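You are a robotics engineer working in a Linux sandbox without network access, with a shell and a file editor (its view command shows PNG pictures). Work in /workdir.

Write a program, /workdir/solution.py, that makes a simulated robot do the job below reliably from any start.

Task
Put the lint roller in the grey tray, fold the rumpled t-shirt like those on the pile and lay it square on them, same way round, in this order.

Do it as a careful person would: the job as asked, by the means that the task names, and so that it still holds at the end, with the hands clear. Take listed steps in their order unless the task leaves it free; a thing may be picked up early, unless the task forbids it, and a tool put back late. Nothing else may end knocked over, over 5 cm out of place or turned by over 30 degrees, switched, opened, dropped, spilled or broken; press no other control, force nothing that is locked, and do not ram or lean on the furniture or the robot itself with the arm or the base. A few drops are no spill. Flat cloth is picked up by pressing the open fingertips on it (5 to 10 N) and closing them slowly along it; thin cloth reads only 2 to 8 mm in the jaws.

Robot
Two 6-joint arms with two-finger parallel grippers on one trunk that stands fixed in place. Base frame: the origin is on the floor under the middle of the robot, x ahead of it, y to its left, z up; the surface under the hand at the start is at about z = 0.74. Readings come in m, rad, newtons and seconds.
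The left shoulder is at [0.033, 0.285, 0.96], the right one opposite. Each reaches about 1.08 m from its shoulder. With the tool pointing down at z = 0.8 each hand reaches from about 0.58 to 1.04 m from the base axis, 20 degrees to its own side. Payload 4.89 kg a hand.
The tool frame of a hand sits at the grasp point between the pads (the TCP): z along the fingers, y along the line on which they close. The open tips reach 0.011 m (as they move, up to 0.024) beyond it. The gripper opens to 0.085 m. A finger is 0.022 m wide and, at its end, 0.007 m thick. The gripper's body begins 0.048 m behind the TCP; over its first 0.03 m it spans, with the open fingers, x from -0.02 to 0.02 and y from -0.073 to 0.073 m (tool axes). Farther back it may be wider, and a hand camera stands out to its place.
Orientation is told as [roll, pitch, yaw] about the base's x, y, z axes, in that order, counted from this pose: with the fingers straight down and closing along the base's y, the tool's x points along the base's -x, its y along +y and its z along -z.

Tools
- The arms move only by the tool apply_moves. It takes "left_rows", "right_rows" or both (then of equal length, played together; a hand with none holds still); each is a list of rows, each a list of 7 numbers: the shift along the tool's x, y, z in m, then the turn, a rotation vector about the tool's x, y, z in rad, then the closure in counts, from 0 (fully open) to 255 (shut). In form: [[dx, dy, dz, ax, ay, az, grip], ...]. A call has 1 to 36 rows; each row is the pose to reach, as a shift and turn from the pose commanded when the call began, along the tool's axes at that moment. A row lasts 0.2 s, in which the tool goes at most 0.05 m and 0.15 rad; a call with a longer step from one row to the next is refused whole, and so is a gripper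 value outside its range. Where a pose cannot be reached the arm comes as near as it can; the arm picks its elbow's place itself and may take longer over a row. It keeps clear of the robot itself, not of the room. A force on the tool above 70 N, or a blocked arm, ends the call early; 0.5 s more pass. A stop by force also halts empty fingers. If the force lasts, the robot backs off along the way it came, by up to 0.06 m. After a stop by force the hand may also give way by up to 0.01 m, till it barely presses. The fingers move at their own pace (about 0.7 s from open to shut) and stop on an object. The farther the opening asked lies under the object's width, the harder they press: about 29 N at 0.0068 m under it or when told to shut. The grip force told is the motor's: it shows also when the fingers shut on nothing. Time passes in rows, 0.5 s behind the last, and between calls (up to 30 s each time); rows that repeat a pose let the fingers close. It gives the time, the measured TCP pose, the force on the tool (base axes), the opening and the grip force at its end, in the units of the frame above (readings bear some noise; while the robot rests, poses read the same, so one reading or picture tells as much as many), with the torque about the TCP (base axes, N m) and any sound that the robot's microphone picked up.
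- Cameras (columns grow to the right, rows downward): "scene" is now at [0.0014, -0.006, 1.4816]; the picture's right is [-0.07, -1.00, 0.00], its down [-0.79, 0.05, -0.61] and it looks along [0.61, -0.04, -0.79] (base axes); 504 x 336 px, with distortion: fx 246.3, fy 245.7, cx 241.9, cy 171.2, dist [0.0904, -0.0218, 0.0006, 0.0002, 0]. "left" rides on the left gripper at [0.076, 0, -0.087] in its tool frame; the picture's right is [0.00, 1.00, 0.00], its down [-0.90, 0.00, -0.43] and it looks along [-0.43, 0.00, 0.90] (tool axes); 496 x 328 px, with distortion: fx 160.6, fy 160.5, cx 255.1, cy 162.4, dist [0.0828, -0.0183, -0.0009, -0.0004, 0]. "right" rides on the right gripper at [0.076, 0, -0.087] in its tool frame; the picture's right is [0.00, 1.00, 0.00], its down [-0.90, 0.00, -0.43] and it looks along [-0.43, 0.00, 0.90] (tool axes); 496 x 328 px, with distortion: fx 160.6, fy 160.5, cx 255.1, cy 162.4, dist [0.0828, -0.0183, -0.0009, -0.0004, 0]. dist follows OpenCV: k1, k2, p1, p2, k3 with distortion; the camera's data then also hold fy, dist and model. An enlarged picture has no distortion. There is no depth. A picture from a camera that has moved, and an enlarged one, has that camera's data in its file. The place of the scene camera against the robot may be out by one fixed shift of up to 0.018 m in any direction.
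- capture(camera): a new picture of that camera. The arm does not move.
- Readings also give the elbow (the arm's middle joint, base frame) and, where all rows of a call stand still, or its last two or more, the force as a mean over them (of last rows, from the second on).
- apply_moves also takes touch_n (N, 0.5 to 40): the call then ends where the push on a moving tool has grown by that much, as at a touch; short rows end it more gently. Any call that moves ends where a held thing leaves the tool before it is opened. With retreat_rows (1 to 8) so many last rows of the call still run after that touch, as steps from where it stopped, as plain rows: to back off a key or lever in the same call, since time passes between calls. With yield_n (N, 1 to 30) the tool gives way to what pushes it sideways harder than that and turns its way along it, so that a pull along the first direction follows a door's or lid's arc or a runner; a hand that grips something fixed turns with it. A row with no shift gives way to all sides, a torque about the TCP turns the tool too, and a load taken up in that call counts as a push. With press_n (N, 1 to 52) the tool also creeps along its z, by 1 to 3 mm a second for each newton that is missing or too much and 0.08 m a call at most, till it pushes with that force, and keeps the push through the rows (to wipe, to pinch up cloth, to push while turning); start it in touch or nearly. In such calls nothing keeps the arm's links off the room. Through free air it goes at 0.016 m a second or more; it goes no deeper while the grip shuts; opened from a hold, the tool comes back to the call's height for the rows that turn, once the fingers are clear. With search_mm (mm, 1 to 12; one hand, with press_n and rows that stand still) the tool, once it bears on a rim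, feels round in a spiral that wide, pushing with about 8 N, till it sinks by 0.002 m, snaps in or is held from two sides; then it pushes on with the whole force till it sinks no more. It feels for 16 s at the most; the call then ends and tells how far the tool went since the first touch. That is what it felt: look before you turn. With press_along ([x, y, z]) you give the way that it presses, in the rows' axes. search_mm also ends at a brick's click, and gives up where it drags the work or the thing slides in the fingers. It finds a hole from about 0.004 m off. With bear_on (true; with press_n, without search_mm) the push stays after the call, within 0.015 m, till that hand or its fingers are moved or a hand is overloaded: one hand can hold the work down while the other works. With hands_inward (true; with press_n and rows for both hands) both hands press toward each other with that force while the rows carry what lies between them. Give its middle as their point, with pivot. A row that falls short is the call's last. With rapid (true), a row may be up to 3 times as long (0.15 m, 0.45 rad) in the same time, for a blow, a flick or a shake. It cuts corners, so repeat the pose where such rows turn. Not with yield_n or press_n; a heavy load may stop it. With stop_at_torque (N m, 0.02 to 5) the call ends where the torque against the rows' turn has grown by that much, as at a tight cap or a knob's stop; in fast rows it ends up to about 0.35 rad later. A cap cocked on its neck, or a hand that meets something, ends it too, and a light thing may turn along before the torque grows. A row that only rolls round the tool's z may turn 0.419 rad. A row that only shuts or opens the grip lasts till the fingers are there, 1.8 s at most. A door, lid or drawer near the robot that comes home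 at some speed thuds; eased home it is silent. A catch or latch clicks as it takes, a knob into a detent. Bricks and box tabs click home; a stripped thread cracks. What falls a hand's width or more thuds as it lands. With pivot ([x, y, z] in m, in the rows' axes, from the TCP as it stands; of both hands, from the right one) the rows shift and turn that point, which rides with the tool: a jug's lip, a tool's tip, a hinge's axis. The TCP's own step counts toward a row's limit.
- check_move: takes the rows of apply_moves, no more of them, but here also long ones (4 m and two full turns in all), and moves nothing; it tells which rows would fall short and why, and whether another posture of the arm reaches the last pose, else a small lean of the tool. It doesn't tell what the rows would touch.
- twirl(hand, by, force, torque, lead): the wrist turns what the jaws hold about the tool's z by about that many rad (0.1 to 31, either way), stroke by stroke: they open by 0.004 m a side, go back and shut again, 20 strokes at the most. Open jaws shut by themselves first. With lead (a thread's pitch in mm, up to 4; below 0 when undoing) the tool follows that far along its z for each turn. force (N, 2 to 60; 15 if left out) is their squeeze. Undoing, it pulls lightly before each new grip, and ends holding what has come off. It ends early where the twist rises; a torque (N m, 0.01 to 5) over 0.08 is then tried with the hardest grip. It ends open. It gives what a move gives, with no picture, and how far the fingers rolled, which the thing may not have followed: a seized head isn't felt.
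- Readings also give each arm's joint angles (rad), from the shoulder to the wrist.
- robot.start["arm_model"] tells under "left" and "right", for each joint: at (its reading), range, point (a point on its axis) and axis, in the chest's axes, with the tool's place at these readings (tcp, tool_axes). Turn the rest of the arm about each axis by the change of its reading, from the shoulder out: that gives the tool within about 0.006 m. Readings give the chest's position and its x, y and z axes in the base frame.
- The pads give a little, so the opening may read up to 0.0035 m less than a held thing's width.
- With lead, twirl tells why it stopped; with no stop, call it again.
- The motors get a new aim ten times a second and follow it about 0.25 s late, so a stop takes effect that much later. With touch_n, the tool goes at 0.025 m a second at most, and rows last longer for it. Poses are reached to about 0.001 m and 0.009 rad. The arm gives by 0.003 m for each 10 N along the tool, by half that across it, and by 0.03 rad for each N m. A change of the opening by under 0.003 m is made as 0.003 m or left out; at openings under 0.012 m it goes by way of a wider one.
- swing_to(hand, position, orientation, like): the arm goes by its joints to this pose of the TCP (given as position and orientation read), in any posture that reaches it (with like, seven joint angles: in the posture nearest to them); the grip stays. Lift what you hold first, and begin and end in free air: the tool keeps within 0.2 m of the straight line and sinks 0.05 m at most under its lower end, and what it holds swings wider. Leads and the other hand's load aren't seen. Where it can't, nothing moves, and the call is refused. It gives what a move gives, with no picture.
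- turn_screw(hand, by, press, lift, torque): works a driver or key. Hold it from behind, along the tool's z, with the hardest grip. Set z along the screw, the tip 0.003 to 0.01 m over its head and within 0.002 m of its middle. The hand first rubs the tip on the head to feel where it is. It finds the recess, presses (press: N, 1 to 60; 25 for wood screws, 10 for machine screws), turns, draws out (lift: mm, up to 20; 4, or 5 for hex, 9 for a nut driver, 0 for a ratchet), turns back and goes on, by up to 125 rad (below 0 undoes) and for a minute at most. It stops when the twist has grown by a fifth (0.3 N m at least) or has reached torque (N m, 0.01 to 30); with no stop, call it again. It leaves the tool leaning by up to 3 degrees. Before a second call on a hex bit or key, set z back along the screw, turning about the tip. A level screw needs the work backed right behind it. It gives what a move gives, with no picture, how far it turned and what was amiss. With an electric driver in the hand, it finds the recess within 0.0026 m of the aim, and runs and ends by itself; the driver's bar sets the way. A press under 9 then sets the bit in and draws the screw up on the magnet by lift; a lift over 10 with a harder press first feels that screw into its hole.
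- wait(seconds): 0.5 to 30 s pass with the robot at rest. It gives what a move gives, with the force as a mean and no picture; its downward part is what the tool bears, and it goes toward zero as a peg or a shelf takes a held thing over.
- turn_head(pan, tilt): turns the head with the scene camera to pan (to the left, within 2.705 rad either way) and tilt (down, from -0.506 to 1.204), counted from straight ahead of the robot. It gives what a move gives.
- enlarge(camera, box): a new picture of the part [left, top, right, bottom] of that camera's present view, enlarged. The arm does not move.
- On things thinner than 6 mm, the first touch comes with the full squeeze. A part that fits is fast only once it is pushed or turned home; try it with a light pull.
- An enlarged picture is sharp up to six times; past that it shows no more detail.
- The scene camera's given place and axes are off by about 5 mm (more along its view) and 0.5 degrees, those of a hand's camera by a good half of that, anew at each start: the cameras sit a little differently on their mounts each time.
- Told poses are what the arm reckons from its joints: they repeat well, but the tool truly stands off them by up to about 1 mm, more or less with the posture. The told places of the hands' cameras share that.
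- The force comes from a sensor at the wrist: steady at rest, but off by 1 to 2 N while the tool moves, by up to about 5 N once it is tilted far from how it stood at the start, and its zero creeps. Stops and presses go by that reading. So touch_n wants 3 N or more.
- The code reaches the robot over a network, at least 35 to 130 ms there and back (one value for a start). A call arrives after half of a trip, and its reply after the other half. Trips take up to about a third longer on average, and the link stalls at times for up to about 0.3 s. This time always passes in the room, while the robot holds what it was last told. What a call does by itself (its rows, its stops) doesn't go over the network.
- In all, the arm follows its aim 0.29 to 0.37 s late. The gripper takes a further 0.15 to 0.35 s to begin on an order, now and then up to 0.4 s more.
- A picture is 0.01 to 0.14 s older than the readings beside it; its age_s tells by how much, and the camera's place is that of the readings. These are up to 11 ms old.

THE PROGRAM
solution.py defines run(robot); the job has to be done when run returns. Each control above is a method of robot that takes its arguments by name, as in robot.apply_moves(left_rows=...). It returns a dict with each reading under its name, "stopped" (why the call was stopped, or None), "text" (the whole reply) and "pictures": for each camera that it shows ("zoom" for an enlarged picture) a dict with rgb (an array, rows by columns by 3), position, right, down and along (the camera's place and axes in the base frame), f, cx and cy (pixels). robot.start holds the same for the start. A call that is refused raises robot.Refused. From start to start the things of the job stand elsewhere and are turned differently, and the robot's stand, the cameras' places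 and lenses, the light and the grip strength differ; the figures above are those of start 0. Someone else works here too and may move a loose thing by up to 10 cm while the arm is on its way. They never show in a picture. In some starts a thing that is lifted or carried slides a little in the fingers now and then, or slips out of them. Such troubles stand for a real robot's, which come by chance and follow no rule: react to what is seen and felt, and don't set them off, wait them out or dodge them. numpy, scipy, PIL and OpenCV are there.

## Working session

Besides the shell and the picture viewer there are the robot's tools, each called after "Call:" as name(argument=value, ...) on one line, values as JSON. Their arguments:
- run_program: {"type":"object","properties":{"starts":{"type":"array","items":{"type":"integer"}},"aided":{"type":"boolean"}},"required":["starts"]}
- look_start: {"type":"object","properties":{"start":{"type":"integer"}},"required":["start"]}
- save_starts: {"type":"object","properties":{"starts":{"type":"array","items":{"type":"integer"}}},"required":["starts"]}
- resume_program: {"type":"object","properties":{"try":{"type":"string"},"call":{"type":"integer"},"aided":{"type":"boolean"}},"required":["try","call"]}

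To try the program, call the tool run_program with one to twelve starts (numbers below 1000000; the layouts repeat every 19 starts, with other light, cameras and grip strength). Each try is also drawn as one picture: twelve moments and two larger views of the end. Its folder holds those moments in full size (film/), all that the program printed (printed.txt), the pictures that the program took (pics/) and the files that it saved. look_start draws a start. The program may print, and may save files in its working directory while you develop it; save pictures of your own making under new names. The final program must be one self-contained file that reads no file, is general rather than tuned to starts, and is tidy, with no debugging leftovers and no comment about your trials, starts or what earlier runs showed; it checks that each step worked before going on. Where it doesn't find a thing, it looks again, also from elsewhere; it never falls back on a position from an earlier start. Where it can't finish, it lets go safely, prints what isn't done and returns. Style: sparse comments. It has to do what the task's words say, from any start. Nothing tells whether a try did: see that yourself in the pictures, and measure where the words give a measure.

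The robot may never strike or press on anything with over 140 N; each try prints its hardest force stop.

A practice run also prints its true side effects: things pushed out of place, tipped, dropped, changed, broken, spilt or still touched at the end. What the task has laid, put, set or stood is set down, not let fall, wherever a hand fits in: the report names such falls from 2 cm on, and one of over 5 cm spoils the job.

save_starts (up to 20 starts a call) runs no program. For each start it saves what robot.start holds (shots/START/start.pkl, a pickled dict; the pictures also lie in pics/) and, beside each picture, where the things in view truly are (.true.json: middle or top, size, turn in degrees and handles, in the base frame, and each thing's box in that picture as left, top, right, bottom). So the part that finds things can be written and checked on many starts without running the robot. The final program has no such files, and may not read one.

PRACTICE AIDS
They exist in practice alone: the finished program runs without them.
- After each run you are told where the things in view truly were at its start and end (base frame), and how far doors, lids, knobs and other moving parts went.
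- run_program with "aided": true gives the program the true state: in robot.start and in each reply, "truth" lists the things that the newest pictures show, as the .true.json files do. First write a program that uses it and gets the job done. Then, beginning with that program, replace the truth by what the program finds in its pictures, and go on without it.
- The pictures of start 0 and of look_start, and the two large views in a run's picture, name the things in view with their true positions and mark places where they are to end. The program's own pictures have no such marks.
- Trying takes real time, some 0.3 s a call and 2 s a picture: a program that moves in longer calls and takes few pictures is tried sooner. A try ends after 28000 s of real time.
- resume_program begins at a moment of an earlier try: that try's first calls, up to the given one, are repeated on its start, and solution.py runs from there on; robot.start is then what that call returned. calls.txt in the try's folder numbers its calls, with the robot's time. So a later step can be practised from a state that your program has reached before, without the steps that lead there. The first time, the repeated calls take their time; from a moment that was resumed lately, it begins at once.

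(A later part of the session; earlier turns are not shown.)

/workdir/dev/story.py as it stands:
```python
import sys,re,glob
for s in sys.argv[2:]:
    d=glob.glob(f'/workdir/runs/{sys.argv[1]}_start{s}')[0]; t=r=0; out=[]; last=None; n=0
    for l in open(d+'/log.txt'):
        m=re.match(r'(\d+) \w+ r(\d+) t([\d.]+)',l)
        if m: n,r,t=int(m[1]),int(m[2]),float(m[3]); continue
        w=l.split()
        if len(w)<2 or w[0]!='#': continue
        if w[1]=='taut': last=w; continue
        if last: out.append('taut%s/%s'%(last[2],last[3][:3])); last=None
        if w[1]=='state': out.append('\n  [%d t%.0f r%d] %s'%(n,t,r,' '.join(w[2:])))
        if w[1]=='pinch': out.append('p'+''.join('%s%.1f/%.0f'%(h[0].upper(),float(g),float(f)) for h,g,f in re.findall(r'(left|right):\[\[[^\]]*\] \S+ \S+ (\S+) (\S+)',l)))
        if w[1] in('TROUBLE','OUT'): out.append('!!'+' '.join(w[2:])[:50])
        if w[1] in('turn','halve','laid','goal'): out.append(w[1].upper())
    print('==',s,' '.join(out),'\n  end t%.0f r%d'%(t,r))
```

Call:
run_program(starts=[571,572,579,576,574,578,580,581,583,586,588,582], aided=true)

```text
start 571: the program ran to its end; ended at 478 s after 295 calls; force stops 0; side effects: none; picture: runs/022_start571/film.png
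truly, at the start (base frame, m): lint roller middle [0.811, -0.42, 0.766], turned 7.0 degrees; grey tray top [0.785, 0.15, 0.744], turned 0.0 degrees; blue work t-shirt middle [0.728, -0.142, 0.781], its own corners (two of the hem, then the upper outer ends) [[0.601, -0.076, 0.742], [0.731, -0.124, 0.741], [0.63, -0.203, 0.743], [0.673, -0.052, 0.741]], the middle of its top edge [0.865, -0.174, 0.749], 13% lying open; grey tray middle [0.785, 0.15, 0.755], turned 0.0 degrees
truly, at the end (base frame, m): lint roller middle [0.782, 0.151, 0.77], turned 1.0 degrees; grey tray top [0.786, 0.152, 0.744], turned 1.0 degrees; blue work t-shirt middle [0.958, -0.157, 0.747], its own corners (two of the hem, then the upper outer ends) [[1.067, 0.275, 0.742], [0.731, -0.01, 0.742], [1.004, -0.369, 0.76], [0.687, -0.099, 0.743]], the middle of its top edge [0.904, -0.414, 0.742], 55% lying open
Trying the shirt again: stopped in row 1 (left hand): the held thing left the tool; the commanded pose is now the measured one
Not done: the shirt is not folded on the pile (the shirt does not come to lie neatly on the pile)

start 572: the program ran to its end; ended at 775 s after 407 calls; force stops 0; side effects: none; picture: runs/022_start572/film.png
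truly, at the start (base frame, m): lint roller middle [0.65, 0.101, 0.766], turned -21.0 degrees; grey tray top [0.635, 0.7, 0.744], turned 0.0 degrees; blue work t-shirt middle [0.643, 0.406, 0.781], its own corners (two of the hem, then the upper outer ends) [[0.533, 0.496, 0.742], [0.65, 0.423, 0.741], [0.535, 0.366, 0.743], [0.608, 0.504, 0.741]], the middle of its top edge [0.77, 0.346, 0.749], 13% lying open; grey tray middle [0.635, 0.7, 0.755], turned 0.0 degrees; folded blue t-shirt middle [0.672, -0.168, 0.769], turned -88.0 degrees; folded blue t-shirt middle [0.689, -0.162, 0.749], turned -91.0 degrees
truly, at the end (base frame, m): lint roller middle [0.636, 0.671, 0.77], turned 0.0 degrees; grey tray top [0.635, 0.685, 0.744], turned 0.0 degrees; blue work t-shirt middle [0.788, 0.307, 0.745], its own corners (two of the hem, then the upper outer ends) [[0.816, 0.64, 0.747], [0.612, 0.291, 0.757], [1.02, -0.028, 0.743], [0.477, 0.412, 0.742]], the middle of its top edge [0.668, 0.09, 0.742], 62% lying open
Trying the shirt again: stopped in row 10 (right hand): the held thing left the tool; the commanded pose is now the measured one
Trying the shirt again: the lower end of the shirt could not be taken
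Trying the shirt again: the lower end of the shirt could not be taken
Trying the shirt again: the left hand does not hold the shirt
Trying the shirt again: the lower end of the shirt could not be taken
Trying the shirt again: the lower end of the shirt could not be taken
Not done: the shirt is not folded on the pile (the shirt does not come to lie neatly on the pile)

start 579: the program ran to its end; ended at 803 s after 480 calls; force stops 0; side effects: none; picture: runs/022_start579/film.png
truly, at the start (base frame, m): lint roller middle [0.542, 0.239, 0.766], turned -5.0 degrees; grey tray top [0.585, 0.75, 0.744], turned 0.0 degrees; blue work t-shirt middle [0.565, 0.439, 0.781], its own corners (two of the hem, then the upper outer ends) [[0.425, 0.468, 0.742], [0.563, 0.458, 0.741], [0.488, 0.353, 0.743], [0.488, 0.51, 0.741]], the middle of its top edge [0.705, 0.445, 0.749], 13% lying open; folded blue t-shirt middle [0.645, -0.085, 0.769], turned -88.0 degrees; folded blue t-shirt middle [0.662, -0.079, 0.749], turned -91.0 degrees; grey tray middle [0.585, 0.75, 0.755], turned 0.0 degrees
truly, at the end (base frame, m): lint roller middle [0.587, 0.74, 0.77], turned -1.0 degrees; grey tray top [0.584, 0.745, 0.744], turned 0.0 degrees; blue work t-shirt middle [0.733, 0.413, 0.747], its own corners (two of the hem, then the upper outer ends) [[0.975, 0.096, 0.742], [0.689, 0.256, 0.746], [0.735, 0.699, 0.75], [0.511, 0.266, 0.741]], the middle of its top edge [0.532, 0.611, 0.742], 60% lying open; grey tray middle [0.584, 0.745, 0.755], turned 0.0 degrees
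Not done: the shirt is not folded on the pile (the shirt does not come to lie neatly on the pile)

start 576: the program ran to its end; ended at 708 s after 402 calls; force stops 0; side effects: none; picture: runs/022_start576/film.png
truly, at the start (base frame, m): lint roller middle [0.5, -0.269, 0.766], turned 17.0 degrees; grey tray top [0.435, 0.3, 0.744], turned 0.0 degrees; blue work t-shirt middle [0.417, 0.006, 0.781], its own corners (two of the hem, then the upper outer ends) [[0.275, -0.008, 0.742], [0.41, 0.022, 0.741], [0.369, -0.099, 0.743], [0.322, 0.051, 0.741]], the middle of its top edge [0.549, 0.053, 0.749], 13% lying open; grey tray middle [0.435, 0.3, 0.755], turned 0.0 degrees
truly, at the end (base frame, m): lint roller middle [0.428, 0.282, 0.77], turned 0.0 degrees; grey tray top [0.434, 0.297, 0.744], turned 0.0 degrees; blue work t-shirt middle [0.642, -0.031, 0.746], its own corners (two of the hem, then the upper outer ends) [[0.464, 0.233, 0.751], [0.852, 0.302, 0.747], [0.705, -0.211, 0.75], [0.37, -0.161, 0.741]], the middle of its top edge [0.644, -0.323, 0.742], 77% lying open; folded blue t-shirt middle [0.456, -0.547, 0.769], turned -83.0 degrees; folded blue t-shirt middle [0.471, -0.535, 0.749], turned -86.0 degrees; grey tray middle [0.434, 0.297, 0.755], turned 0.0 degrees
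Not done: the shirt is not folded on the pile (the shirt does not come to lie neatly on the pile)

start 574: the program ran to its end; ended at 614 s after 373 calls; force stops 0; side effects: none; picture: runs/022_start574/film.png
truly, at the start (base frame, m): lint roller middle [0.682, -0.288, 0.766], turned -171.0 degrees; grey tray top [0.535, 0.3, 0.744], turned 0.0 degrees; blue work t-shirt middle [0.546, -0.004, 0.781], its own corners (two of the hem, then the upper outer ends) [[0.41, 0.042, 0.742], [0.546, 0.015, 0.741], [0.459, -0.08, 0.743], [0.477, 0.076, 0.741]], the middle of its top edge [0.686, -0.014, 0.749], 13% lying open; folded blue t-shirt middle [0.551, -0.543, 0.769], turned -84.0 degrees; folded blue t-shirt middle [0.566, -0.531, 0.749], turned -86.0 degrees; grey tray middle [0.535, 0.3, 0.755], turned 0.0 degrees
truly, at the end (base frame, m): lint roller middle [0.526, 0.284, 0.77], turned 179.0 degrees; grey tray top [0.535, 0.295, 0.744], turned 0.0 degrees; blue work t-shirt middle [0.549, -0.556, 0.792], its own corners (two of the hem, then the upper outer ends) [[0.673, -0.466, 0.793], [0.682, -0.549, 0.781], [0.597, -0.503, 0.78], [0.567, -0.579, 0.798]], the middle of its top edge [0.723, -0.541, 0.781], 27% lying open; folded blue t-shirt middle [0.553, -0.549, 0.769], turned -84.0 degrees; folded blue t-shirt middle [0.567, -0.54, 0.749], turned -85.0 degrees; grey tray middle [0.535, 0.295, 0.755], turned 0.0 degrees
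Trying the shirt again: stopped in row 14 (left hand): the held thing left the tool; the commanded pose is now the measured one
Trying the shirt again: stopped in row 4 (left hand): the held thing left the tool; the commanded pose is now the measured one

start 578: the program ran to its end; ended at 358 s after 232 calls; force stops 0; side effects: none; picture: runs/022_start578/film.png
truly, at the start (base frame, m): lint roller middle [0.515, -0.277, 0.766], turned 6.0 degrees; grey tray top [0.485, 0.25, 0.744], turned 0.0 degrees; blue work t-shirt middle [0.498, -0.064, 0.781], its own corners (two of the hem, then the upper outer ends) [[0.356, -0.074, 0.742], [0.491, -0.047, 0.741], [0.446, -0.168, 0.743], [0.404, -0.017, 0.741]], the middle of its top edge [0.632, -0.021, 0.749], 13% lying open; grey tray middle [0.485, 0.25, 0.755], turned 0.0 degrees; folded blue t-shirt middle [0.52, -0.586, 0.769], turned -94.0 degrees; folded blue t-shirt middle [0.537, -0.588, 0.749], turned -96.0 degrees
truly, at the end (base frame, m): lint roller middle [0.475, 0.249, 0.77], turned -1.0 degrees; grey tray top [0.483, 0.252, 0.744], turned 0.0 degrees; blue work t-shirt middle [0.489, -0.606, 0.792], its own corners (two of the hem, then the upper outer ends) [[0.618, -0.607, 0.781], [0.606, -0.65, 0.786], [0.514, -0.584, 0.78], [0.545, -0.665, 0.801]], the middle of its top edge [0.669, -0.623, 0.781], 28% lying open; folded blue t-shirt middle [0.51, -0.59, 0.769], turned -93.0 degrees; folded blue t-shirt middle [0.527, -0.598, 0.749], turned -95.0 degrees; grey tray middle [0.483, 0.252, 0.755], turned 0.0 degrees

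start 580: the program ran to its end; ended at 712 s after 418 calls; force stops 0; side effects: none; picture: runs/022_start580/film.png
truly, at the start (base frame, m): lint roller middle [0.508, -0.277, 0.766], turned 20.0 degrees; grey tray top [0.535, 0.3, 0.744], turned 0.0 degrees; blue work t-shirt middle [0.503, 0.024, 0.781], its own corners (two of the hem, then the upper outer ends) [[0.36, 0.024, 0.742], [0.497, 0.042, 0.741], [0.445, -0.076, 0.743], [0.413, 0.078, 0.741]], the middle of its top edge [0.639, 0.059, 0.749], 13% lying open; grey tray middle [0.535, 0.3, 0.755], turned 0.0 degrees; folded blue t-shirt middle [0.572, -0.536, 0.769], turned -88.0 degrees; folded blue t-shirt middle [0.589, -0.53, 0.749], turned -91.0 degrees
truly, at the end (base frame, m): lint roller middle [0.53, 0.292, 0.77], turned 0.0 degrees; grey tray top [0.533, 0.297, 0.744], turned 0.0 degrees; blue work t-shirt middle [0.802, -0.043, 0.747], its own corners (two of the hem, then the upper outer ends) [[0.895, 0.367, 0.742], [0.61, 0.117, 0.752], [0.85, -0.371, 0.743], [0.545, 0.026, 0.751]], the middle of its top edge [0.738, -0.295, 0.744], 58% lying open; folded blue t-shirt middle [0.572, -0.536, 0.769], turned -88.0 degrees; folded blue t-shirt middle [0.589, -0.53, 0.749], turned -91.0 degrees; grey tray middle [0.533, 0.297, 0.755], turned 0.0 degrees
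Trying the shirt again: stopped in row 12 (right hand): the held thing left the tool; the commanded pose is now the measured one
Not done: the shirt is not folded on the pile (the shirt does not come to lie neatly on the pile)

start 581: the program ran to its end; ended at 717 s after 410 calls; force stops 0; side effects: none; picture: runs/022_start581/film.png
truly, at the start (base frame, m): lint roller middle [0.591, -0.345, 0.766], turned 2.0 degrees; grey tray top [0.635, 0.2, 0.744], turned 0.0 degrees; blue work t-shirt middle [0.575, -0.102, 0.781], its own corners (two of the hem, then the upper outer ends) [[0.437, -0.065, 0.742], [0.574, -0.084, 0.741], [0.492, -0.183, 0.743], [0.502, -0.027, 0.741]], the middle of its top edge [0.715, -0.105, 0.749], 13% lying open; grey tray middle [0.635, 0.2, 0.755], turned 0.0 degrees
truly, at the end (base frame, m): lint roller middle [0.633, 0.186, 0.77], turned 1.0 degrees; grey tray top [0.635, 0.194, 0.744], turned 0.0 degrees; blue work t-shirt middle [0.843, -0.103, 0.748], its own corners (two of the hem, then the upper outer ends) [[0.675, 0.132, 0.761], [0.959, 0.253, 0.745], [0.765, -0.191, 0.764], [0.703, -0.291, 0.741]], the middle of its top edge [0.951, -0.38, 0.742], 62% lying open; folded blue t-shirt middle [0.653, -0.638, 0.769], turned -85.0 degrees; folded blue t-shirt middle [0.668, -0.628, 0.749], turned -88.0 degrees
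Not done: the shirt is not folded on the pile (the shirt does not come to lie neatly on the pile)

start 583: the program ran to its end; ended at 737 s after 419 calls; force stops 0; side effects: none; picture: runs/022_start583/film.png
truly, at the start (base frame, m): lint roller middle [0.552, -0.357, 0.766], turned -16.0 degrees; grey tray top [0.635, 0.2, 0.744], turned 0.0 degrees; blue work t-shirt middle [0.674, -0.164, 0.781], its own corners (two of the hem, then the upper outer ends) [[0.547, -0.1, 0.742], [0.677, -0.146, 0.741], [0.577, -0.227, 0.743], [0.618, -0.076, 0.741]], the middle of its top edge [0.811, -0.195, 0.749], 13% lying open; grey tray middle [0.635, 0.2, 0.755], turned 0.0 degrees
truly, at the end (base frame, m): lint roller middle [0.638, 0.186, 0.77], turned 0.0 degrees; grey tray top [0.637, 0.192, 0.744], turned 0.0 degrees; blue work t-shirt middle [0.825, -0.07, 0.747], its own corners (two of the hem, then the upper outer ends) [[0.708, -0.16, 0.754], [0.958, -0.447, 0.742], [0.523, -0.213, 0.742], [0.948, 0.295, 0.748]], the middle of its top edge [0.665, 0.13, 0.746], 62% lying open; folded blue t-shirt middle [0.66, -0.632, 0.769], turned -90.0 degrees
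Not done: the shirt is not folded on the pile (the shirt does not come to lie neatly on the pile)

start 586: the program ran to its end; ended at 317 s after 198 calls; force stops 0; side effects: none; picture: runs/022_start586/film.png
truly, at the start (base frame, m): lint roller middle [0.529, -0.252, 0.766], turned 2.0 degrees; grey tray top [0.535, 0.3, 0.744], turned 0.0 degrees; blue work t-shirt middle [0.542, 0.02, 0.781], its own corners (two of the hem, then the upper outer ends) [[0.428, 0.105, 0.742], [0.549, 0.037, 0.741], [0.436, -0.025, 0.743], [0.503, 0.117, 0.741]], the middle of its top edge [0.672, -0.035, 0.749], 13% lying open; grey tray middle [0.535, 0.3, 0.755], turned 0.0 degrees
truly, at the end (base frame, m): lint roller middle [0.535, 0.299, 0.77], turned 0.0 degrees; grey tray top [0.534, 0.302, 0.744], turned 0.0 degrees; blue work t-shirt middle [0.559, -0.573, 0.791], its own corners (two of the hem, then the upper outer ends) [[0.717, -0.534, 0.781], [0.697, -0.581, 0.783], [0.598, -0.526, 0.78], [0.604, -0.628, 0.796]], the middle of its top edge [0.739, -0.578, 0.781], 27% lying open; folded blue t-shirt middle [0.585, -0.566, 0.769], turned -91.0 degrees; folded blue t-shirt middle [0.602, -0.568, 0.749], turned -92.0 degrees; grey tray middle [0.534, 0.302, 0.755], turned 0.0 degrees

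start 588: the program ran to its end; ended at 763 s after 439 calls; force stops 0; side effects: none; picture: runs/022_start588/film.png
truly, at the start (base frame, m): lint roller middle [0.679, -0.255, 0.766], turned -167.0 degrees; grey tray top [0.635, 0.3, 0.744], turned 0.0 degrees; blue work t-shirt middle [0.626, 0.009, 0.781], its own corners (two of the hem, then the upper outer ends) [[0.49, 0.053, 0.742], [0.626, 0.028, 0.741], [0.539, -0.068, 0.743], [0.556, 0.088, 0.741]], the middle of its top edge [0.766, 0.0, 0.749], 13% lying open; grey tray middle [0.635, 0.3, 0.755], turned 0.0 degrees; folded blue t-shirt middle [0.7, -0.541, 0.769], turned -84.0 degrees; folded blue t-shirt middle [0.715, -0.529, 0.749], turned -87.0 degrees
truly, at the end (base frame, m): lint roller middle [0.641, 0.29, 0.77], turned -180.0 degrees; grey tray top [0.632, 0.295, 0.744], turned 0.0 degrees; blue work t-shirt middle [0.852, -0.001, 0.746], its own corners (two of the hem, then the upper outer ends) [[0.977, -0.386, 0.745], [0.697, -0.071, 0.761], [0.97, 0.378, 0.759], [0.567, -0.16, 0.741]], the middle of its top edge [0.704, 0.197, 0.742], 60% lying open
Not done: the shirt is not folded on the pile (the shirt does not come to lie neatly on the pile)

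start 582: the program ran to its end; ended at 736 s after 413 calls; force stops 0; side effects: none; picture: runs/022_start582/film.png
truly, at the start (base frame, m): lint roller middle [0.744, -0.318, 0.766], turned -8.0 degrees; grey tray top [0.585, 0.25, 0.744], turned 0.0 degrees; blue work t-shirt middle [0.529, -0.064, 0.781], its own corners (two of the hem, then the upper outer ends) [[0.399, -0.004, 0.742], [0.532, -0.045, 0.741], [0.434, -0.13, 0.743], [0.47, 0.023, 0.741]], the middle of its top edge [0.667, -0.089, 0.749], 13% lying open; grey tray middle [0.585, 0.25, 0.755], turned 0.0 degrees
truly, at the end (base frame, m): lint roller middle [0.586, 0.236, 0.77], turned 0.0 degrees; grey tray top [0.586, 0.244, 0.744], turned 0.0 degrees; blue work t-shirt middle [0.635, -0.596, 0.79], its own corners (two of the hem, then the upper outer ends) [[0.813, -0.538, 0.784], [0.789, -0.65, 0.781], [0.67, -0.55, 0.78], [0.67, -0.643, 0.789]], the middle of its top edge [0.804, -0.583, 0.785], 28% lying open; folded blue t-shirt middle [0.653, -0.589, 0.769], turned -89.0 degrees; folded blue t-shirt middle [0.669, -0.587, 0.749], turned -90.0 degrees
Trying the shirt again: stopped in row 1 (right hand): the held thing left the tool; the commanded pose is now the measured one
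Trying the shirt again: stopped in row 1 (right hand): the held thing left the tool; the commanded pose is now the measured one
```

```bash
cd /workdir && python3 dev/story.py 022 571 572 579 576 574 578 580 581 583 586 588 582 | cut -c1-260
```

```text
== 571 
  [32 t51 r91] None [0.013 False] False 0 pR6.4/7 pL5.1/5 taut0.713/2.3 pR4.8/6 taut0.737/1.9 
  [87 t152 r1746] None [0.007 False] False 0 pL4.8/2 pR5.1/5 taut0.736/2.0 
  [125 t220 r2680] [[0.720 -0.310] -142.4 0.647] [0.002 True] False 0 TURN pR4.8/6L3.2/2 taut0.612/1.9 !!stopped in row 1 (left hand): the held thing left  pL3.5/25 taut0.771/1.9 
  [173 t310 r4073] [[0.893 -0.426] -127 0.444] [0.004 False] False 0 TURN !!turn_over the shirt cannot be reached there !!shake_out the shirt cannot be reached there 
  [177 t316 r4081] [[0.894 -0.426] -127.2 0.441] [0.003 False] False 0 TURN !!turn_over the shirt cannot be reached there !!shake_out the shirt cannot be reached there 
  [181 t322 r4091] [[0.894 -0.426] -127.2 0.438] [0.004 False] False 0 TURN !!turn_over the shirt cannot be reached there !!shake_out the shirt cannot be reached there 
  [185 t328 r4099] [[0.895 -0.427] -126.9 0.438] [0.004 False] False 0 TURN !!turn_over the shirt cannot be reached there !!shake_out the shirt cannot be reached there 
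  [189 t333 r4108] [[0.894 -0.426] -127.1 0.441] [0.003 False] False 0 TURN !!turn_over the shirt cannot be reached there !!shake_out the shirt cannot be reached there 
  [193 t339 r4116] [[0.895 -0.426] -127 0.438] [0.004 False] False 0 TURN !!turn_over the shirt cannot be reached there !!shake_out the shirt cannot be reached there 
  [197 t344 r4124] [[0.894 -0.426] -127.1 0.444] [0.003 False] False 0 TURN !!turn_over the shirt cannot be reached there !!shake_out the shirt cannot be reached there 
  [201 t349 r4132] [[0.894 -0.426] -127 0.441] [0.004 False] False 0 TURN !!turn_over the shirt cannot be reached there !!shake_out the shirt cannot be reached there 
  [205 t355 r4141] [[0.894 -0.426] -127 0.444] [0.004 False] False 0 TURN !!turn_over the shirt cannot be reached there !!shake_out the shirt cannot be reached there 
  [209 t360 r4148] [[0.893 -0.426] -127.2 0.441] [0.004 False] False 0 TURN !!turn_over the shirt cannot be reached there !!shake_out the shirt cannot be reached there 
  [213 t365 r4158] [[0.894 -0.426] -127 0.444] [0.003 False] False 0 TURN !!turn_over the shirt cannot be reached there !!shake_out the shirt cannot be reached there 
  [217 t370 r4166] [[0.893 -0.426] -127.1 0.444] [0.003 False] False 0 TURN !!turn_over the shirt cannot be reached there !!shake_out the shirt cannot be reached there 
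  [221 t375 r4176] [[0.897 -0.428] -126.7 0.438] [0.004 False] False 0 TURN !!turn_over the shirt cannot be reached there !!shake_out the shirt cannot be reached there 
  [225 t381 r4185] [[0.894 -0.426] -127.1 0.444] [0.004 False] False 0 TURN !!turn_over the shirt cannot be reached there !!shake_out the shirt cannot be reached there 
  [229 t386 r4193] [[0.894 -0.426] -127.1 0.438] [0.004 False] False 0 TURN !!turn_over the shirt cannot be reached there !!shake_out the shirt cannot be reached there 
  [233 t390 r4201] [[0.894 -0.426] -127 0.444] [0.004 False] False 0 TURN !!turn_over the shirt cannot be reached there !!shake_out the shirt cannot be reached there 
  [237 t396 r4210] [[0.894 -0.426] -127.1 0.438] [0.003 False] False 0 TURN !!turn_over the shirt cannot be reached there !!shake_out the shirt cannot be reached there 
  [241 t402 r4219] [[0.893 -0.426] -127.1 0.444] [0.003 False] False 0 TURN !!turn_over the shirt cannot be reached there !!shake_out the shirt cannot be reached there 
  [245 t406 r4227] [[0.894 -0.427] -127 0.444] [0.004 False] False 0 TURN !!turn_over the shirt cannot be reached there !!shake_out the shirt cannot be reached there 
  [249 t412 r4235] [[0.894 -0.426] -127 0.444] [0.004 False] False 0 TURN !!turn_over the shirt cannot be reached there !!shake_out the shirt cannot be reached there 
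  [253 t418 r4244] [[0.894 -0.426] -127 0.444] [0.004 False] False 0 TURN !!turn_over the shirt cannot be reached there !!shake_out the shirt cannot be reached there 
  [257 t423 r4252] [[0.893 -0.426] -127.1 0.444] [0.004 False] False 0 TURN !!turn_over the shirt cannot be reached there !!shake_out the shirt cannot be reached there 
  [261 t429 r4260] [[0.894 -0.426] -127.1 0.444] [0.004 False] False 0 TURN !!turn_over the shirt cannot be reached there !!shake_out the shirt cannot be reached there 
  [265 t434 r4268] [[0.893 -0.426] -127.1 0.444] [0.004 False] False 0 TURN !!turn_over the shirt cannot be reached there !!shake_out the shirt cannot be reached there 
  [269 t439 r4276] [[0.894 -0.426] -127.2 0.441] [0.004 False] False 0 TURN !!turn_over the shirt cannot be reached there !!shake_out the shirt cannot be reached there 
  [273 t445 r4285] [[0.893 -0.426] -127.1 0.444] [0.004 False] False 0 TURN !!turn_over the shirt cannot be reached there !!shake_out the shirt cannot be reached there 
  [277 t451 r4293] [[0.893 -0.427] -127.2 0.444] [0.003 False] False 0 TURN !!turn_over the shirt cannot be reached there !!shake_out the shirt cannot be reached there 
  end t478 r4342
== 572 
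  [38 t60 r118] None [0.014 False] False 0 pL5.9/8 pR3.6/35 taut0.713/2.1 !!stopped in row 10 (right hand): the held thing lef 
  [74 t127 r1279] None [0.006 True] False 0 pL8.1/21 !!the lower end of the shirt could not be taken !!the lower end of the shirt could not be taken 
  [108 t195 r2457] None [0.009 False] False 0 pL3.6/0 !!the left hand does not hold the shirt 
  [123 t219 r2663] None [0.008 False] False 0 pR9.5/20 !!the lower end of the shirt could not be taken !!the lower end of the shirt could not be taken 
  [156 t290 r3944] [[0.685 0.301] 114.3 0.097] [0.005 False] False 0 pL6.4/10 pR5.3/8 taut0.683/1.9 pL6.4/13 taut0.625/2.2 pR4.5/6 taut0.700/1.8 pL5.6/9 taut0.763/2.0 
  [245 t465 r6252] [[0.618 0.448] 160.6 0.459] [0.005 False] False 0 TURN pL4.5/5R4.8/9 taut0.495/2.4 
  [261 t499 r6652] None [0.006 False] True 1 pR4.8/6 pL6.7/14 taut0.639/1.8 pR3.1/36 taut0.713/2.0 pL5.6/8 taut0.696/1.9 pR3.9/5 taut0.702/2.0 
  [349 t673 r8563] None [0.006 False] False 0 pL5.6/7 pR4.8/5 taut0.752/2.6 
  end t775 r9079
== 579 
  [37 t57 r103] None [0.013 False] False 0 pL5.9/23 pR4.6/6 taut0.667/2.1 pL5.3/6 taut0.806/2.3 
  [94 t154 r1777] [[0.622 0.128] -123.3 0.622] [0.005 False] False 0 TURN pR4.6/7L4.9/9 taut0.588/2.7 
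  [122 t191 r2260] [[0.872 0.310] -165.5 0.000] [0.005 True] True 1 pL5.6/8 pR4.9/8 taut0.722/2.1 
  [155 t252 r3037] [[0.579 0.679] 141.4 0.494] [0.003 True] False 0 TURN !!turn_over the shirt cannot be reached there pR4.9/6 pL3.5/30 taut0.724/1.8 
  [188 t309 r3909] [[0.461 0.227] -153.1 0.637] [0.005 False] False 0 TURN !!turn_over the shirt cannot be reached there pL6.3/8 pR4.9/7 taut0.754/1.8 
  [223 t367 r4572] [[0.590 0.171] -127.1 0.613] [0.001 True] False 0 TURN pR4.6/7L5.6/8 taut0.586/2.8 
  [248 t397 r4945] [[0.735 0.100] -86.93 0.741] [0.002 False] False 1 TURN pR4.6/6L4.6/6 taut0.571/2.2 
  [268 t431 r5323] None [0.006 True] True 2 pL5.6/6 pR4.9/8 taut0.710/1.8 pL6.3/19 taut0.724/1.9 
  [318 t520 r6401] [[0.748 0.729] 106.9 0.531] [0.005 False] False 0 TURN pL3.8/9R3.5/9 taut0.584/2.6 
  [337 t552 r6764] None [0.006 True] True 1 pL4.6/7 pR4.6/5 taut0.693/1.9 pL4.6/7 taut0.782/1.8 
  [393 t645 r7811] [[0.505 0.599] 151.3 0.637] [0.004 True] False 0 TURN pL4.9/7R3.5/4 taut0.591/2.2 
  [411 t681 r8179] [[0.470 0.692] 117.4 0.897] [0.005 False] False 1 TURN !!turn_over the near side of the shirt is hidden pL5.6/5 pR6.3/24 taut0.692/1.8 pL5.3/7 taut0.735/2.2 
  end t803 r9052
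== 576 
  [31 t46 r83] None [0.013 False] False 0 pR6.5/3 pL7.3/8 taut0.699/1.8 pR5.5/6 taut0.721/2.1 
  [89 t150 r1910] [[0.811 0.182] 178.4 0.000] [0.005 False] False 0 pR4.7/13 pL4.7/5 taut0.802/2.1 
  [128 t220 r2806] [[0.510 0.206] 144 0.562] [0.002 True] False 0 TURN pL5.3/4R4.7/3 taut0.618/2.5 
  [149 t260 r3318] [[0.401 0.278] 124.1 0.791] [0.005 False] False 1 TURN !!turn_over the near side of the shirt is hidden pR6.0/14 pL5.3/6 taut0.781/2.2 
  [185 t324 r4253] [[0.531 -0.238] -139.1 0.544] [0.001 False] False 0 TURN pR5.3/4L6.0/7 taut0.567/2.8 
  [207 t365 r4691] [[0.583 -0.341] -95.02 0.863] [0.003 True] True 1 TURN pR4.7/4L4.0/2 taut0.614/2.4 
  [226 t401 r5137] [[0.638 -0.340] -92.78 0.884] [0.004 False] False 2 TURN pR4.5/2L4.7/3 taut0.582/2.3 
  [246 t438 r5525] None [0.006 True] True 3 pR5.3/2 pL5.3/14 taut0.709/2.0 pR3.5/9 taut0.752/2.1 
  [307 t539 r6672] [[0.594 0.136] -22.86 0.000] [0.005 False] False 0 pL4.0/10 pR6.5/9 taut0.775/2.3 
  [347 t603 r7379] [[0.556 -0.254] -133.8 0.578] [0.002 False] False 0 TURN pR5.5/6L4.0/2 taut0.575/2.2 
  [369 t645 r7855] [[0.605 -0.364] -92.44 0.872] [0.002 True] True 1 TURN pR4.7/3L5.3/5 taut0.591/2.5 
  end t708 r8333
== 574 
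  [34 t46 r90] None [0.014 False] False 0 pR5.6/5 pL7.2/12 taut0.668/2.3 pR3.6/8 taut0.783/1.9 
  [96 t150 r1958] [[0.658 0.263] 135.2 0.550] [0.001 True] False 0 TURN pL3.6/28R4.9/5 !!stopped in row 14 (left hand): the held thing left pL3.6/18 taut0.794/2.2 
  [138 t223 r3020] [[0.623 0.243] 138.3 0.581] [0.003 True] False 0 TURN pL4.9/2R4.9/6 taut0.623/2.3 
  [159 t262 r3578] [[0.768 0.360] 90.82 0.866] [0.004 False] False 1 TURN pL5.2/5R4.3/4 taut0.600/2.8 
  [180 t298 r4072] None [0.006 True] True 2 pL5.2/5 pR3.6/28 taut0.788/2.0 
  [217 t362 r4772] [[0.633 -0.222] -137.9 0.613] [0.002 False] False 0 TURN !!stopped in row 4 (left hand): the held thing left  
  [227 t377 r4883] [[0.630 -0.214] -138.4 0.609] [0.001 False] False 0 TURN pR6.8/12L3.6/3 taut0.565/2.2 
  [248 t411 r5286] [[0.724 -0.363] -90.51 0.878] [0.002 True] True 1 TURN pR4.3/6L4.9/5 taut0.610/2.2 
  [267 t445 r5684] [[0.774 -0.339] -91.7 0.903] [0.002 False] False 2 TURN pR3.6/27L5.2/6 taut0.557/2.7 
  [285 t476 r6065] [[0.733 -0.361] -90.33 0.931] [0.004 True] True 3 HALVE pL5.2/4R4.9/6 
  [303 t512 r6493] [[0.601 -0.015] -87.05 0.475] [0.005 True] False 3 GOAL pL9.2/7R8.8/4 LAID LAID 
  end t614 r7292
== 578 
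  [31 t45 r89] None [0.013 False] False 0 pR6.5/17 pL4.7/10 taut0.705/1.8 pR4.7/10 taut0.811/2.0 
  [92 t145 r1754] [[0.555 0.195] 139.3 0.625] [0.002 True] False 0 TURN pL13.7/1R5.1/11 taut0.622/2.7 
  [113 t189 r2386] [[0.704 0.318] 88.75 0.903] [0.002 False] False 1 TURN pL4.0/12R4.4/7 taut0.575/2.5 
  [131 t215 r2749] [[0.660 0.311] 94.16 0.947] [0.005 True] True 2 HALVE pL4.4/10R3.6/28 
  [156 t246 r3185] [[0.585 -0.063] -91.82 0.481] [0.001 True] False 2 GOAL pL6.5/15R7.2/5 LAID LAID 
  end t358 r4314
== 580 
  [31 t52 r86] None [0.012 False] False 0 pR6.4/12 pL7.0/29 taut0.742/1.8 
  [65 t110 r1104] [[0.755 0.284] 124.4 0.400] [0.001 True] False 0 TURN pL3.5/12R6.4/19 taut0.596/2.7 
  [83 t140 r1639] [[0.747 0.318] 98.83 0.678] [0.003 False] False 1 TURN pL4.5/8R4.5/8 !!stopped in row 12 (right hand): the held thing lef pR3.2/10 taut0.774/1.9 
  [121 t206 r2554] [[0.681 0.282] 133 0.519] [0.002 True] False 0 TURN pL3.5/13R4.8/9 taut0.616/2.7 
  [141 t242 r3001] [[0.750 0.345] 89.71 0.872] [0.002 False] False 1 TURN pL3.8/6R3.8/6 taut0.563/2.4 
  [159 t272 r3380] None [0.006 True] True 2 pL3.5/31 pR4.8/8 taut0.718/2.0 pL3.5/43 taut0.755/1.9 
  [217 t377 r4665] [[0.916 -0.231] 176.6 0.000] [0.005 False] False 0 pR3.5/7 pL3.5/44 taut0.777/1.8 
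  [253 t435 r5271] [[0.602 0.211] 137.8 0.597] [0.002 False] False 0 TURN pL3.5/43R3.8/4 taut0.568/2.2 
  [274 t471 r5732] [[0.706 0.347] 92.67 0.806] [0.003 True] True 1 TURN pL4.5/6R4.5/8 taut0.604/2.5 
  [291 t498 r6041] [[0.761 0.340] 91.99 0.859] [0.003 False] False 2 TURN pL3.2/44R13.1/0 taut0.576/2.4 
  [311 t536 r6475] [[0.869 0.343] 77.43 0.816] [0.004 True] True 3 TURN pL3.8/7R3.5/10 taut0.684/2.2 
  [333 t570 r6791] None [0.006 False] False 4 pR3.8/7 pL4.8/7 taut0.739/2.6 
  [370 t632 r7387] [[0.958 -0.125] -1.785 0.405] [0.005 False] False 0 pL3.5/11 pR5.1/16 taut0.742/1.8 
  end t712 r7996
== 581 
  [32 t52 r83] None [0.014 False] False 0 pR7.5/27 pL5.2/10 taut0.576/2.1 pR5.2/10 taut0.761/2.0 
  [81 t143 r1778] [[0.748 0.169] 133.4 0.487] [0.003 False] False 0 TURN pL3.5/38R4.9/12 taut0.556/2.3 
  [99 t179 r2275] [[0.717 0.237] 93.16 0.791] [0.003 False] True 1 TURN pL3.5/32R5.5/13 taut0.495/4.3 
  [113 t204 r2677] [[0.731 0.175] 101.7 0.762] [0.004 True] True 2 TURN pL3.5/32R7.2/19 taut0.557/2.8 
  [128 t232 r3063] [[0.813 0.210] 96.47 0.769] [0.002 False] False 3 TURN pL4.3/9R3.2/6 taut0.584/2.6 
  [147 t265 r3484] [[0.509 -0.123] 3.969 0.000] [0.005 True] True 4 pL4.9/7 pR4.3/7 taut0.789/2.1 
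  [185 t329 r4280] [[0.672 -0.293] -139.3 0.609] [0.002 False] False 0 TURN pR5.2/10L4.9/9 taut0.575/2.4 
  [204 t361 r4610] [[0.709 -0.400] -92.29 0.897] [0.003 True] True 1 TURN pR4.3/5L4.1/2 taut0.610/2.9 
  [224 t394 r5023] [[0.811 -0.393] -91.91 0.884] [0.002 False] False 2 TURN pR5.2/8L4.3/33 taut0.568/3.0 
  [243 t427 r5377] [[0.888 -0.377] -77.83 0.787] [0.005 True] True 3 TURN pR4.1/4L2.9/37 taut0.653/2.2 
  [265 t464 r5828] [[0.982 -0.400] -77.96 0.744] [0.004 False] False 4 TURN pR3.5/28L5.2/7 taut0.557/2.2 
  [283 t495 r6171] [[0.917 0.198] 69.64 0.778] [0.005 True] True 5 pR4.9/6 pL3.5/38 taut0.743/2.0 
  [318 t556 r6809] [[0.721 -0.341] -132.3 0.566] [0.001 False] False 0 TURN pR4.3/9L4.9/6 taut0.581/2.4 
  [337 t588 r7140] [[0.715 -0.402] -91.84 0.881] [0.002 True] True 1 TURN pR4.3/4L5.2/11 taut0.590/2.7 
  [355 t621 r7483] [[0.806 -0.370] -96.54 0.787] [0.002 False] False 2 TURN pR4.9/4L2.9/3 taut0.577/2.2 
  [375 t659 r7871] [[0.877 -0.393] -78.35 0.759] [0.005 True] True 3 TURN pR4.3/8L4.3/7 taut0.652/2.4 
  end t716 r8240
== 583 
  [32 t47 r87] None [0.012 False] False 0 pR6.3/20 pL4.6/4 taut0.716/2.5 pR6.6/15 taut0.717/2.1 pL5.3/8 taut0.716/2.8 pR3.8/5 taut0.790/2.0 
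  [135 t235 r3121] [[0.695 0.163] 131.8 0.600] [0.002 True] False 0 TURN pL4.6/9R3.2/32 taut0.638/2.8 
  [155 t271 r3660] [[0.794 0.264] 91.7 0.900] [0.003 False] False 1 TURN pL3.5/13R3.8/6 taut0.596/2.7 
  [174 t304 r4057] [[0.875 0.252] 80.3 0.791] [0.005 True] True 2 TURN pL3.8/6R4.6/4 taut0.677/2.4 
  [197 t341 r4468] None [0.006 False] False 3 pR3.8/5 pL4.9/5 taut0.759/2.0 
  [231 t404 r5138] None [0.006 False] False 0 pR4.6/6 pL3.5/18 taut0.788/1.9 
  [268 t464 r5851] [[0.694 -0.308] -128.7 0.584] [0.002 False] False 0 TURN pR3.5/14L3.8/5 taut0.612/2.5 
  [290 t504 r6313] [[0.728 -0.404] -93.34 0.875] [0.003 True] True 1 TURN pR3.8/11L4.9/25 taut0.601/3.3 
  [308 t535 r6678] [[0.812 -0.366] -92 0.869] [0.003 False] False 2 TURN pR4.6/6L4.6/3 taut0.529/2.8 
  [325 t569 r7053] [[0.878 -0.365] -78.45 0.791] [0.003 True] True 3 TURN pR4.9/5L3.5/4 taut0.681/2.4 
  [349 t612 r7489] [[0.940 -0.399] -82.33 0.778] [0.002 False] False 4 TURN pR3.8/25L3.8/8 taut0.568/2.9 
  [368 t650 r7878] [[0.900 -0.375] -76.52 0.794] [0.005 True] True 5 pR4.6/4 pL4.9/6 taut0.786/1.8 
  end t737 r8460
== 586 
  [31 t50 r96] None [0.015 False] False 0 pR6.3/10 pL5.7/12 taut0.746/2.3 
  [68 t111 r1112] [[0.775 0.284] 123.7 0.356] [0.002 False] False 0 TURN pL3.6/36R5.1/7 taut0.590/3.1 
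  [89 t147 r1658] [[0.711 0.345] 95.23 0.828] [0.004 False] True 1 TURN pL4.8/7R4.8/9 taut0.495/3.1 
  [104 t174 r2070] [[0.711 0.305] 94.64 0.847] [0.004 True] True 2 HALVE pL4.5/6R6.9/28 
  [128 t207 r2541] [[0.593 -0.019] -90.19 0.497] [0.002 True] False 2 GOAL pL8.1/7R7.2/4 LAID LAID 
  end t317 r3549
== 588 
  [31 t46 r89] None [0.015 False] False 0 pR5.6/19 pL4.8/5 taut0.722/2.2 
  [65 t107 r1087] None [0.006 False] False 0 pL5.9/5 pR3.6/8 taut0.804/2.1 
  [104 t173 r2066] [[0.715 0.245] 130.3 0.588] [0.001 True] False 0 TURN pL4.5/4R3.1/5 taut0.638/2.7 
  [124 t214 r2573] [[0.789 0.354] 92.49 0.894] [0.002 False] False 1 TURN pL4.5/2R12.9/0 taut0.591/2.3 
  [145 t249 r3000] [[0.557 0.321] 110.9 0.904] [0.005 True] True 2 HALVE pL3.6/26R5.6/6 
  [160 t276 r3330] None [0.006 True] False 2 pR5.3/3 pL4.8/4 taut0.773/2.1 
  [200 t350 r4362] [[0.680 -0.220] -135.4 0.572] [0.002 True] False 0 TURN pR4.8/4L4.5/5 taut0.591/2.7 
  [219 t387 r4780] [[0.823 -0.327] -90.6 0.762] [0.002 False] False 1 TURN pR4.5/7L5.3/6 taut0.510/2.5 
  [235 t415 r5087] [[0.869 0.284] 83.43 0.725] [0.002 True] True 2 TURN pL4.5/18R4.8/4 taut0.602/2.9 
  [255 t450 r5511] [[0.736 -0.312] -103.2 0.847] [0.003 False] False 3 TURN pR5.3/5L5.3/8 taut0.556/3.1 
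  [274 t487 r5976] [[0.713 0.332] 89.99 0.869] [0.005 True] True 4 HALVE pL5.3/8R4.8/7 
  [296 t522 r6360] [[0.588 0.373] 93.42 0.453] [0.005 False] False 4 TURN !!turn_over the near side of the shirt is hidden pR4.5/5 pL5.9/8 taut0.720/1.9 
  [328 t576 r6933] [[0.713 0.286] 128.6 0.613] [0.004 True] False 0 TURN pL3.6/26R4.8/6 taut0.629/2.6 
  [348 t607 r7247] [[0.793 0.346] 91.43 0.916] [0.002 False] False 1 TURN pL3.6/22R3.6/3 taut0.567/2.2 
  [367 t642 r7609] [[0.899 0.340] 71.57 0.847] [0.005 True] True 2 HALVE pL3.9/9R2.5/5 
  [383 t672 r7900] None [0.006 True] False 2 pL5.3/3 pR5.3/5 taut0.778/2.0 
  end t763 r8606
== 582 
  [32 t52 r73] None [0.013 False] False 0 pR6.3/5 pL4.4/4 taut0.602/1.7 !!stopped in row 1 (right hand): the held thing left pR13.2/0 taut0.743/1.9 
  [88 t162 r1890] [[0.626 -0.268] -137.7 0.628] [0.003 True] False 0 TURN pR4.8/4L5.3/4 taut0.579/2.5 
  [108 t202 r2372] [[0.750 -0.332] -94.31 0.875] [0.003 False] False 1 TURN pR4.8/4L4.8/2 taut0.550/2.5 
  [128 t238 r2838] [[0.686 0.247] -90.32 0.000] [0.005 True] True 2 pL5.7/4 pR7.6/14 taut0.723/1.9 
  [165 t305 r3804] [[0.683 0.163] 137.5 0.588] [0.003 True] False 0 TURN pL3.6/21R3.6/22 taut0.585/2.4 
  [182 t339 r4182] [[0.755 0.262] 87.41 0.900] [0.002 False] False 1 TURN pL4.4/4R3.2/4 taut0.593/2.6 
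  [204 t379 r4585] [[0.691 0.303] 90.73 1.000] [0.005 True] True 2 HALVE pL4.8/6R5.3/4 
  [231 t426 r5067] [[0.781 -0.037] -76.13 0.400] [0.005 True] False 2 TURN !!turn_over the near side of the shirt is hidden pR6.7/13 pL6.3/16 taut0.576/0.2 !!stopped in row 1 (right hand): the held thing left pR6.3/10 taut0.680/2.0 pL4.4/19 taut0.762/2.0 
  [304 t555 r6780] [[0.639 -0.283] -136.9 0.625] [0.002 False] False 0 TURN pR5.3/4L4.0/2 taut0.602/2.3 
  [325 t595 r7188] [[0.725 -0.398] -95.07 0.938] [0.002 True] True 1 HALVE pL3.6/22R4.8/4 
  [342 t623 r7470] [[0.629 -0.055] -89.2 0.463] [0.003 True] False 1 GOAL pL8.0/4R9.2/6 LAID LAID 
  end t736 r8263
```

```bash
cd /workdir && cat dev/states.py dev/tops.py dev/mont.py; ls runs/022_start581/*top.png | wc -l
```

```text
import sys,re,glob,subprocess
# states.py RUN starts... : the pictures at each 'state'
fs=[]
for s in sys.argv[3:]:
    d=glob.glob(f'/workdir/runs/{sys.argv[2]}_start{s}')[0]; n=0; tops=sorted(glob.glob(d+'/d*_top.png')); first=True
    for l in open(d+'/log.txt'):
        if l[0].isdigit(): n=int(l.split()[0])
        if l.startswith('# state'):
            c=[t for t in tops if int(re.search(r'd(\d+)_top',t).group(1))>n]
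            if c and not first: fs.append(c[0])
            first=False
subprocess.run(['python3','/workdir/dev/tops.py',sys.argv[1],str(1800//int(sys.argv[1]))]+fs)
import sys,glob,cv2,numpy as np
sys.path.insert(0,'/workdir/dev'); from mont import mont
# tops.py COLS WIDTH files: crop to the blue part
cols,w=int(sys.argv[1]),int(sys.argv[2]); ims=[]
for f in sys.argv[3:]:
    im=cv2.imread(f); b=im.astype(int); m=np.uint8((b[...,0]-b[...,2])>0.15*(b[...,0]+b[...,2]+12))
    n,l,st,c=cv2.connectedComponentsWithStats(cv2.morphologyEx(m,cv2.MORPH_OPEN,np.ones((3,3))))
    if 'top' in f and n>1:
        H,W=m.shape; k=max(range(1,n),key=lambda i: st[i,4]*(0.2 if c[i][0]>0.72*W and st[i,2]<110 else 1)); x,y=st[k,0]+st[k,2]//2,st[k,1]+st[k,3]//2
        r=max(st[k,2],st[k,3]*1.25)//2+14; im=cv2.copyMakeBorder(im,300,300,300,300,0)[300+y-int(r*.8):300+y+int(r*.8),300+x-int(r):300+x+int(r)]
    s=min(w/im.shape[1],w*.8/im.shape[0]); im=cv2.resize(im,None,fx=s,fy=s,interpolation=cv2.INTER_CUBIC)
    cv2.putText(im,f.split('start')[1].replace('.png',''),(3,14),0,0.5,(0,255,255),1); ims.append(im)
mont(ims,'/workdir/v/m.png',cols,w,int(w*.8))
import sys,cv2,numpy as np,glob,os
def mont(files,out,cols=3,w=504,h=336):
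    ims=[]
    for f in files:
        im=cv2.imread(f) if isinstance(f,str) else f
        s=min(w/im.shape[1],h/im.shape[0]); im=cv2.resize(im,None,fx=s,fy=s,interpolation=cv2.INTER_CUBIC if s>1 else cv2.INTER_AREA)
        c=np.zeros((h,w,3),np.uint8); c[:min(h,im.shape[0]),:min(w,im.shape[1])]=im[:h,:w]
        if isinstance(f,str): cv2.putText(c,os.path.basename(f)[:-4],(3,16),0,0.5,(0,255,255),1)
        ims.append(c)
    while len(ims)%cols: ims.append(ims[0]*0)
    cv2.imwrite(out,np.vstack([np.hstack(ims[i:i+cols]) for i in range(0,len(ims),cols)]))
if __name__=='__main__':
    cols=int(sys.argv[1]); w=int(sys.argv[2])
    mont(sys.argv[3:],'/workdir/v/m.png',cols,w,w*2//3)
20
```

```bash
cd /workdir && python3 dev/states.py 6 022 581 583 588
```

```text
(no output)
```

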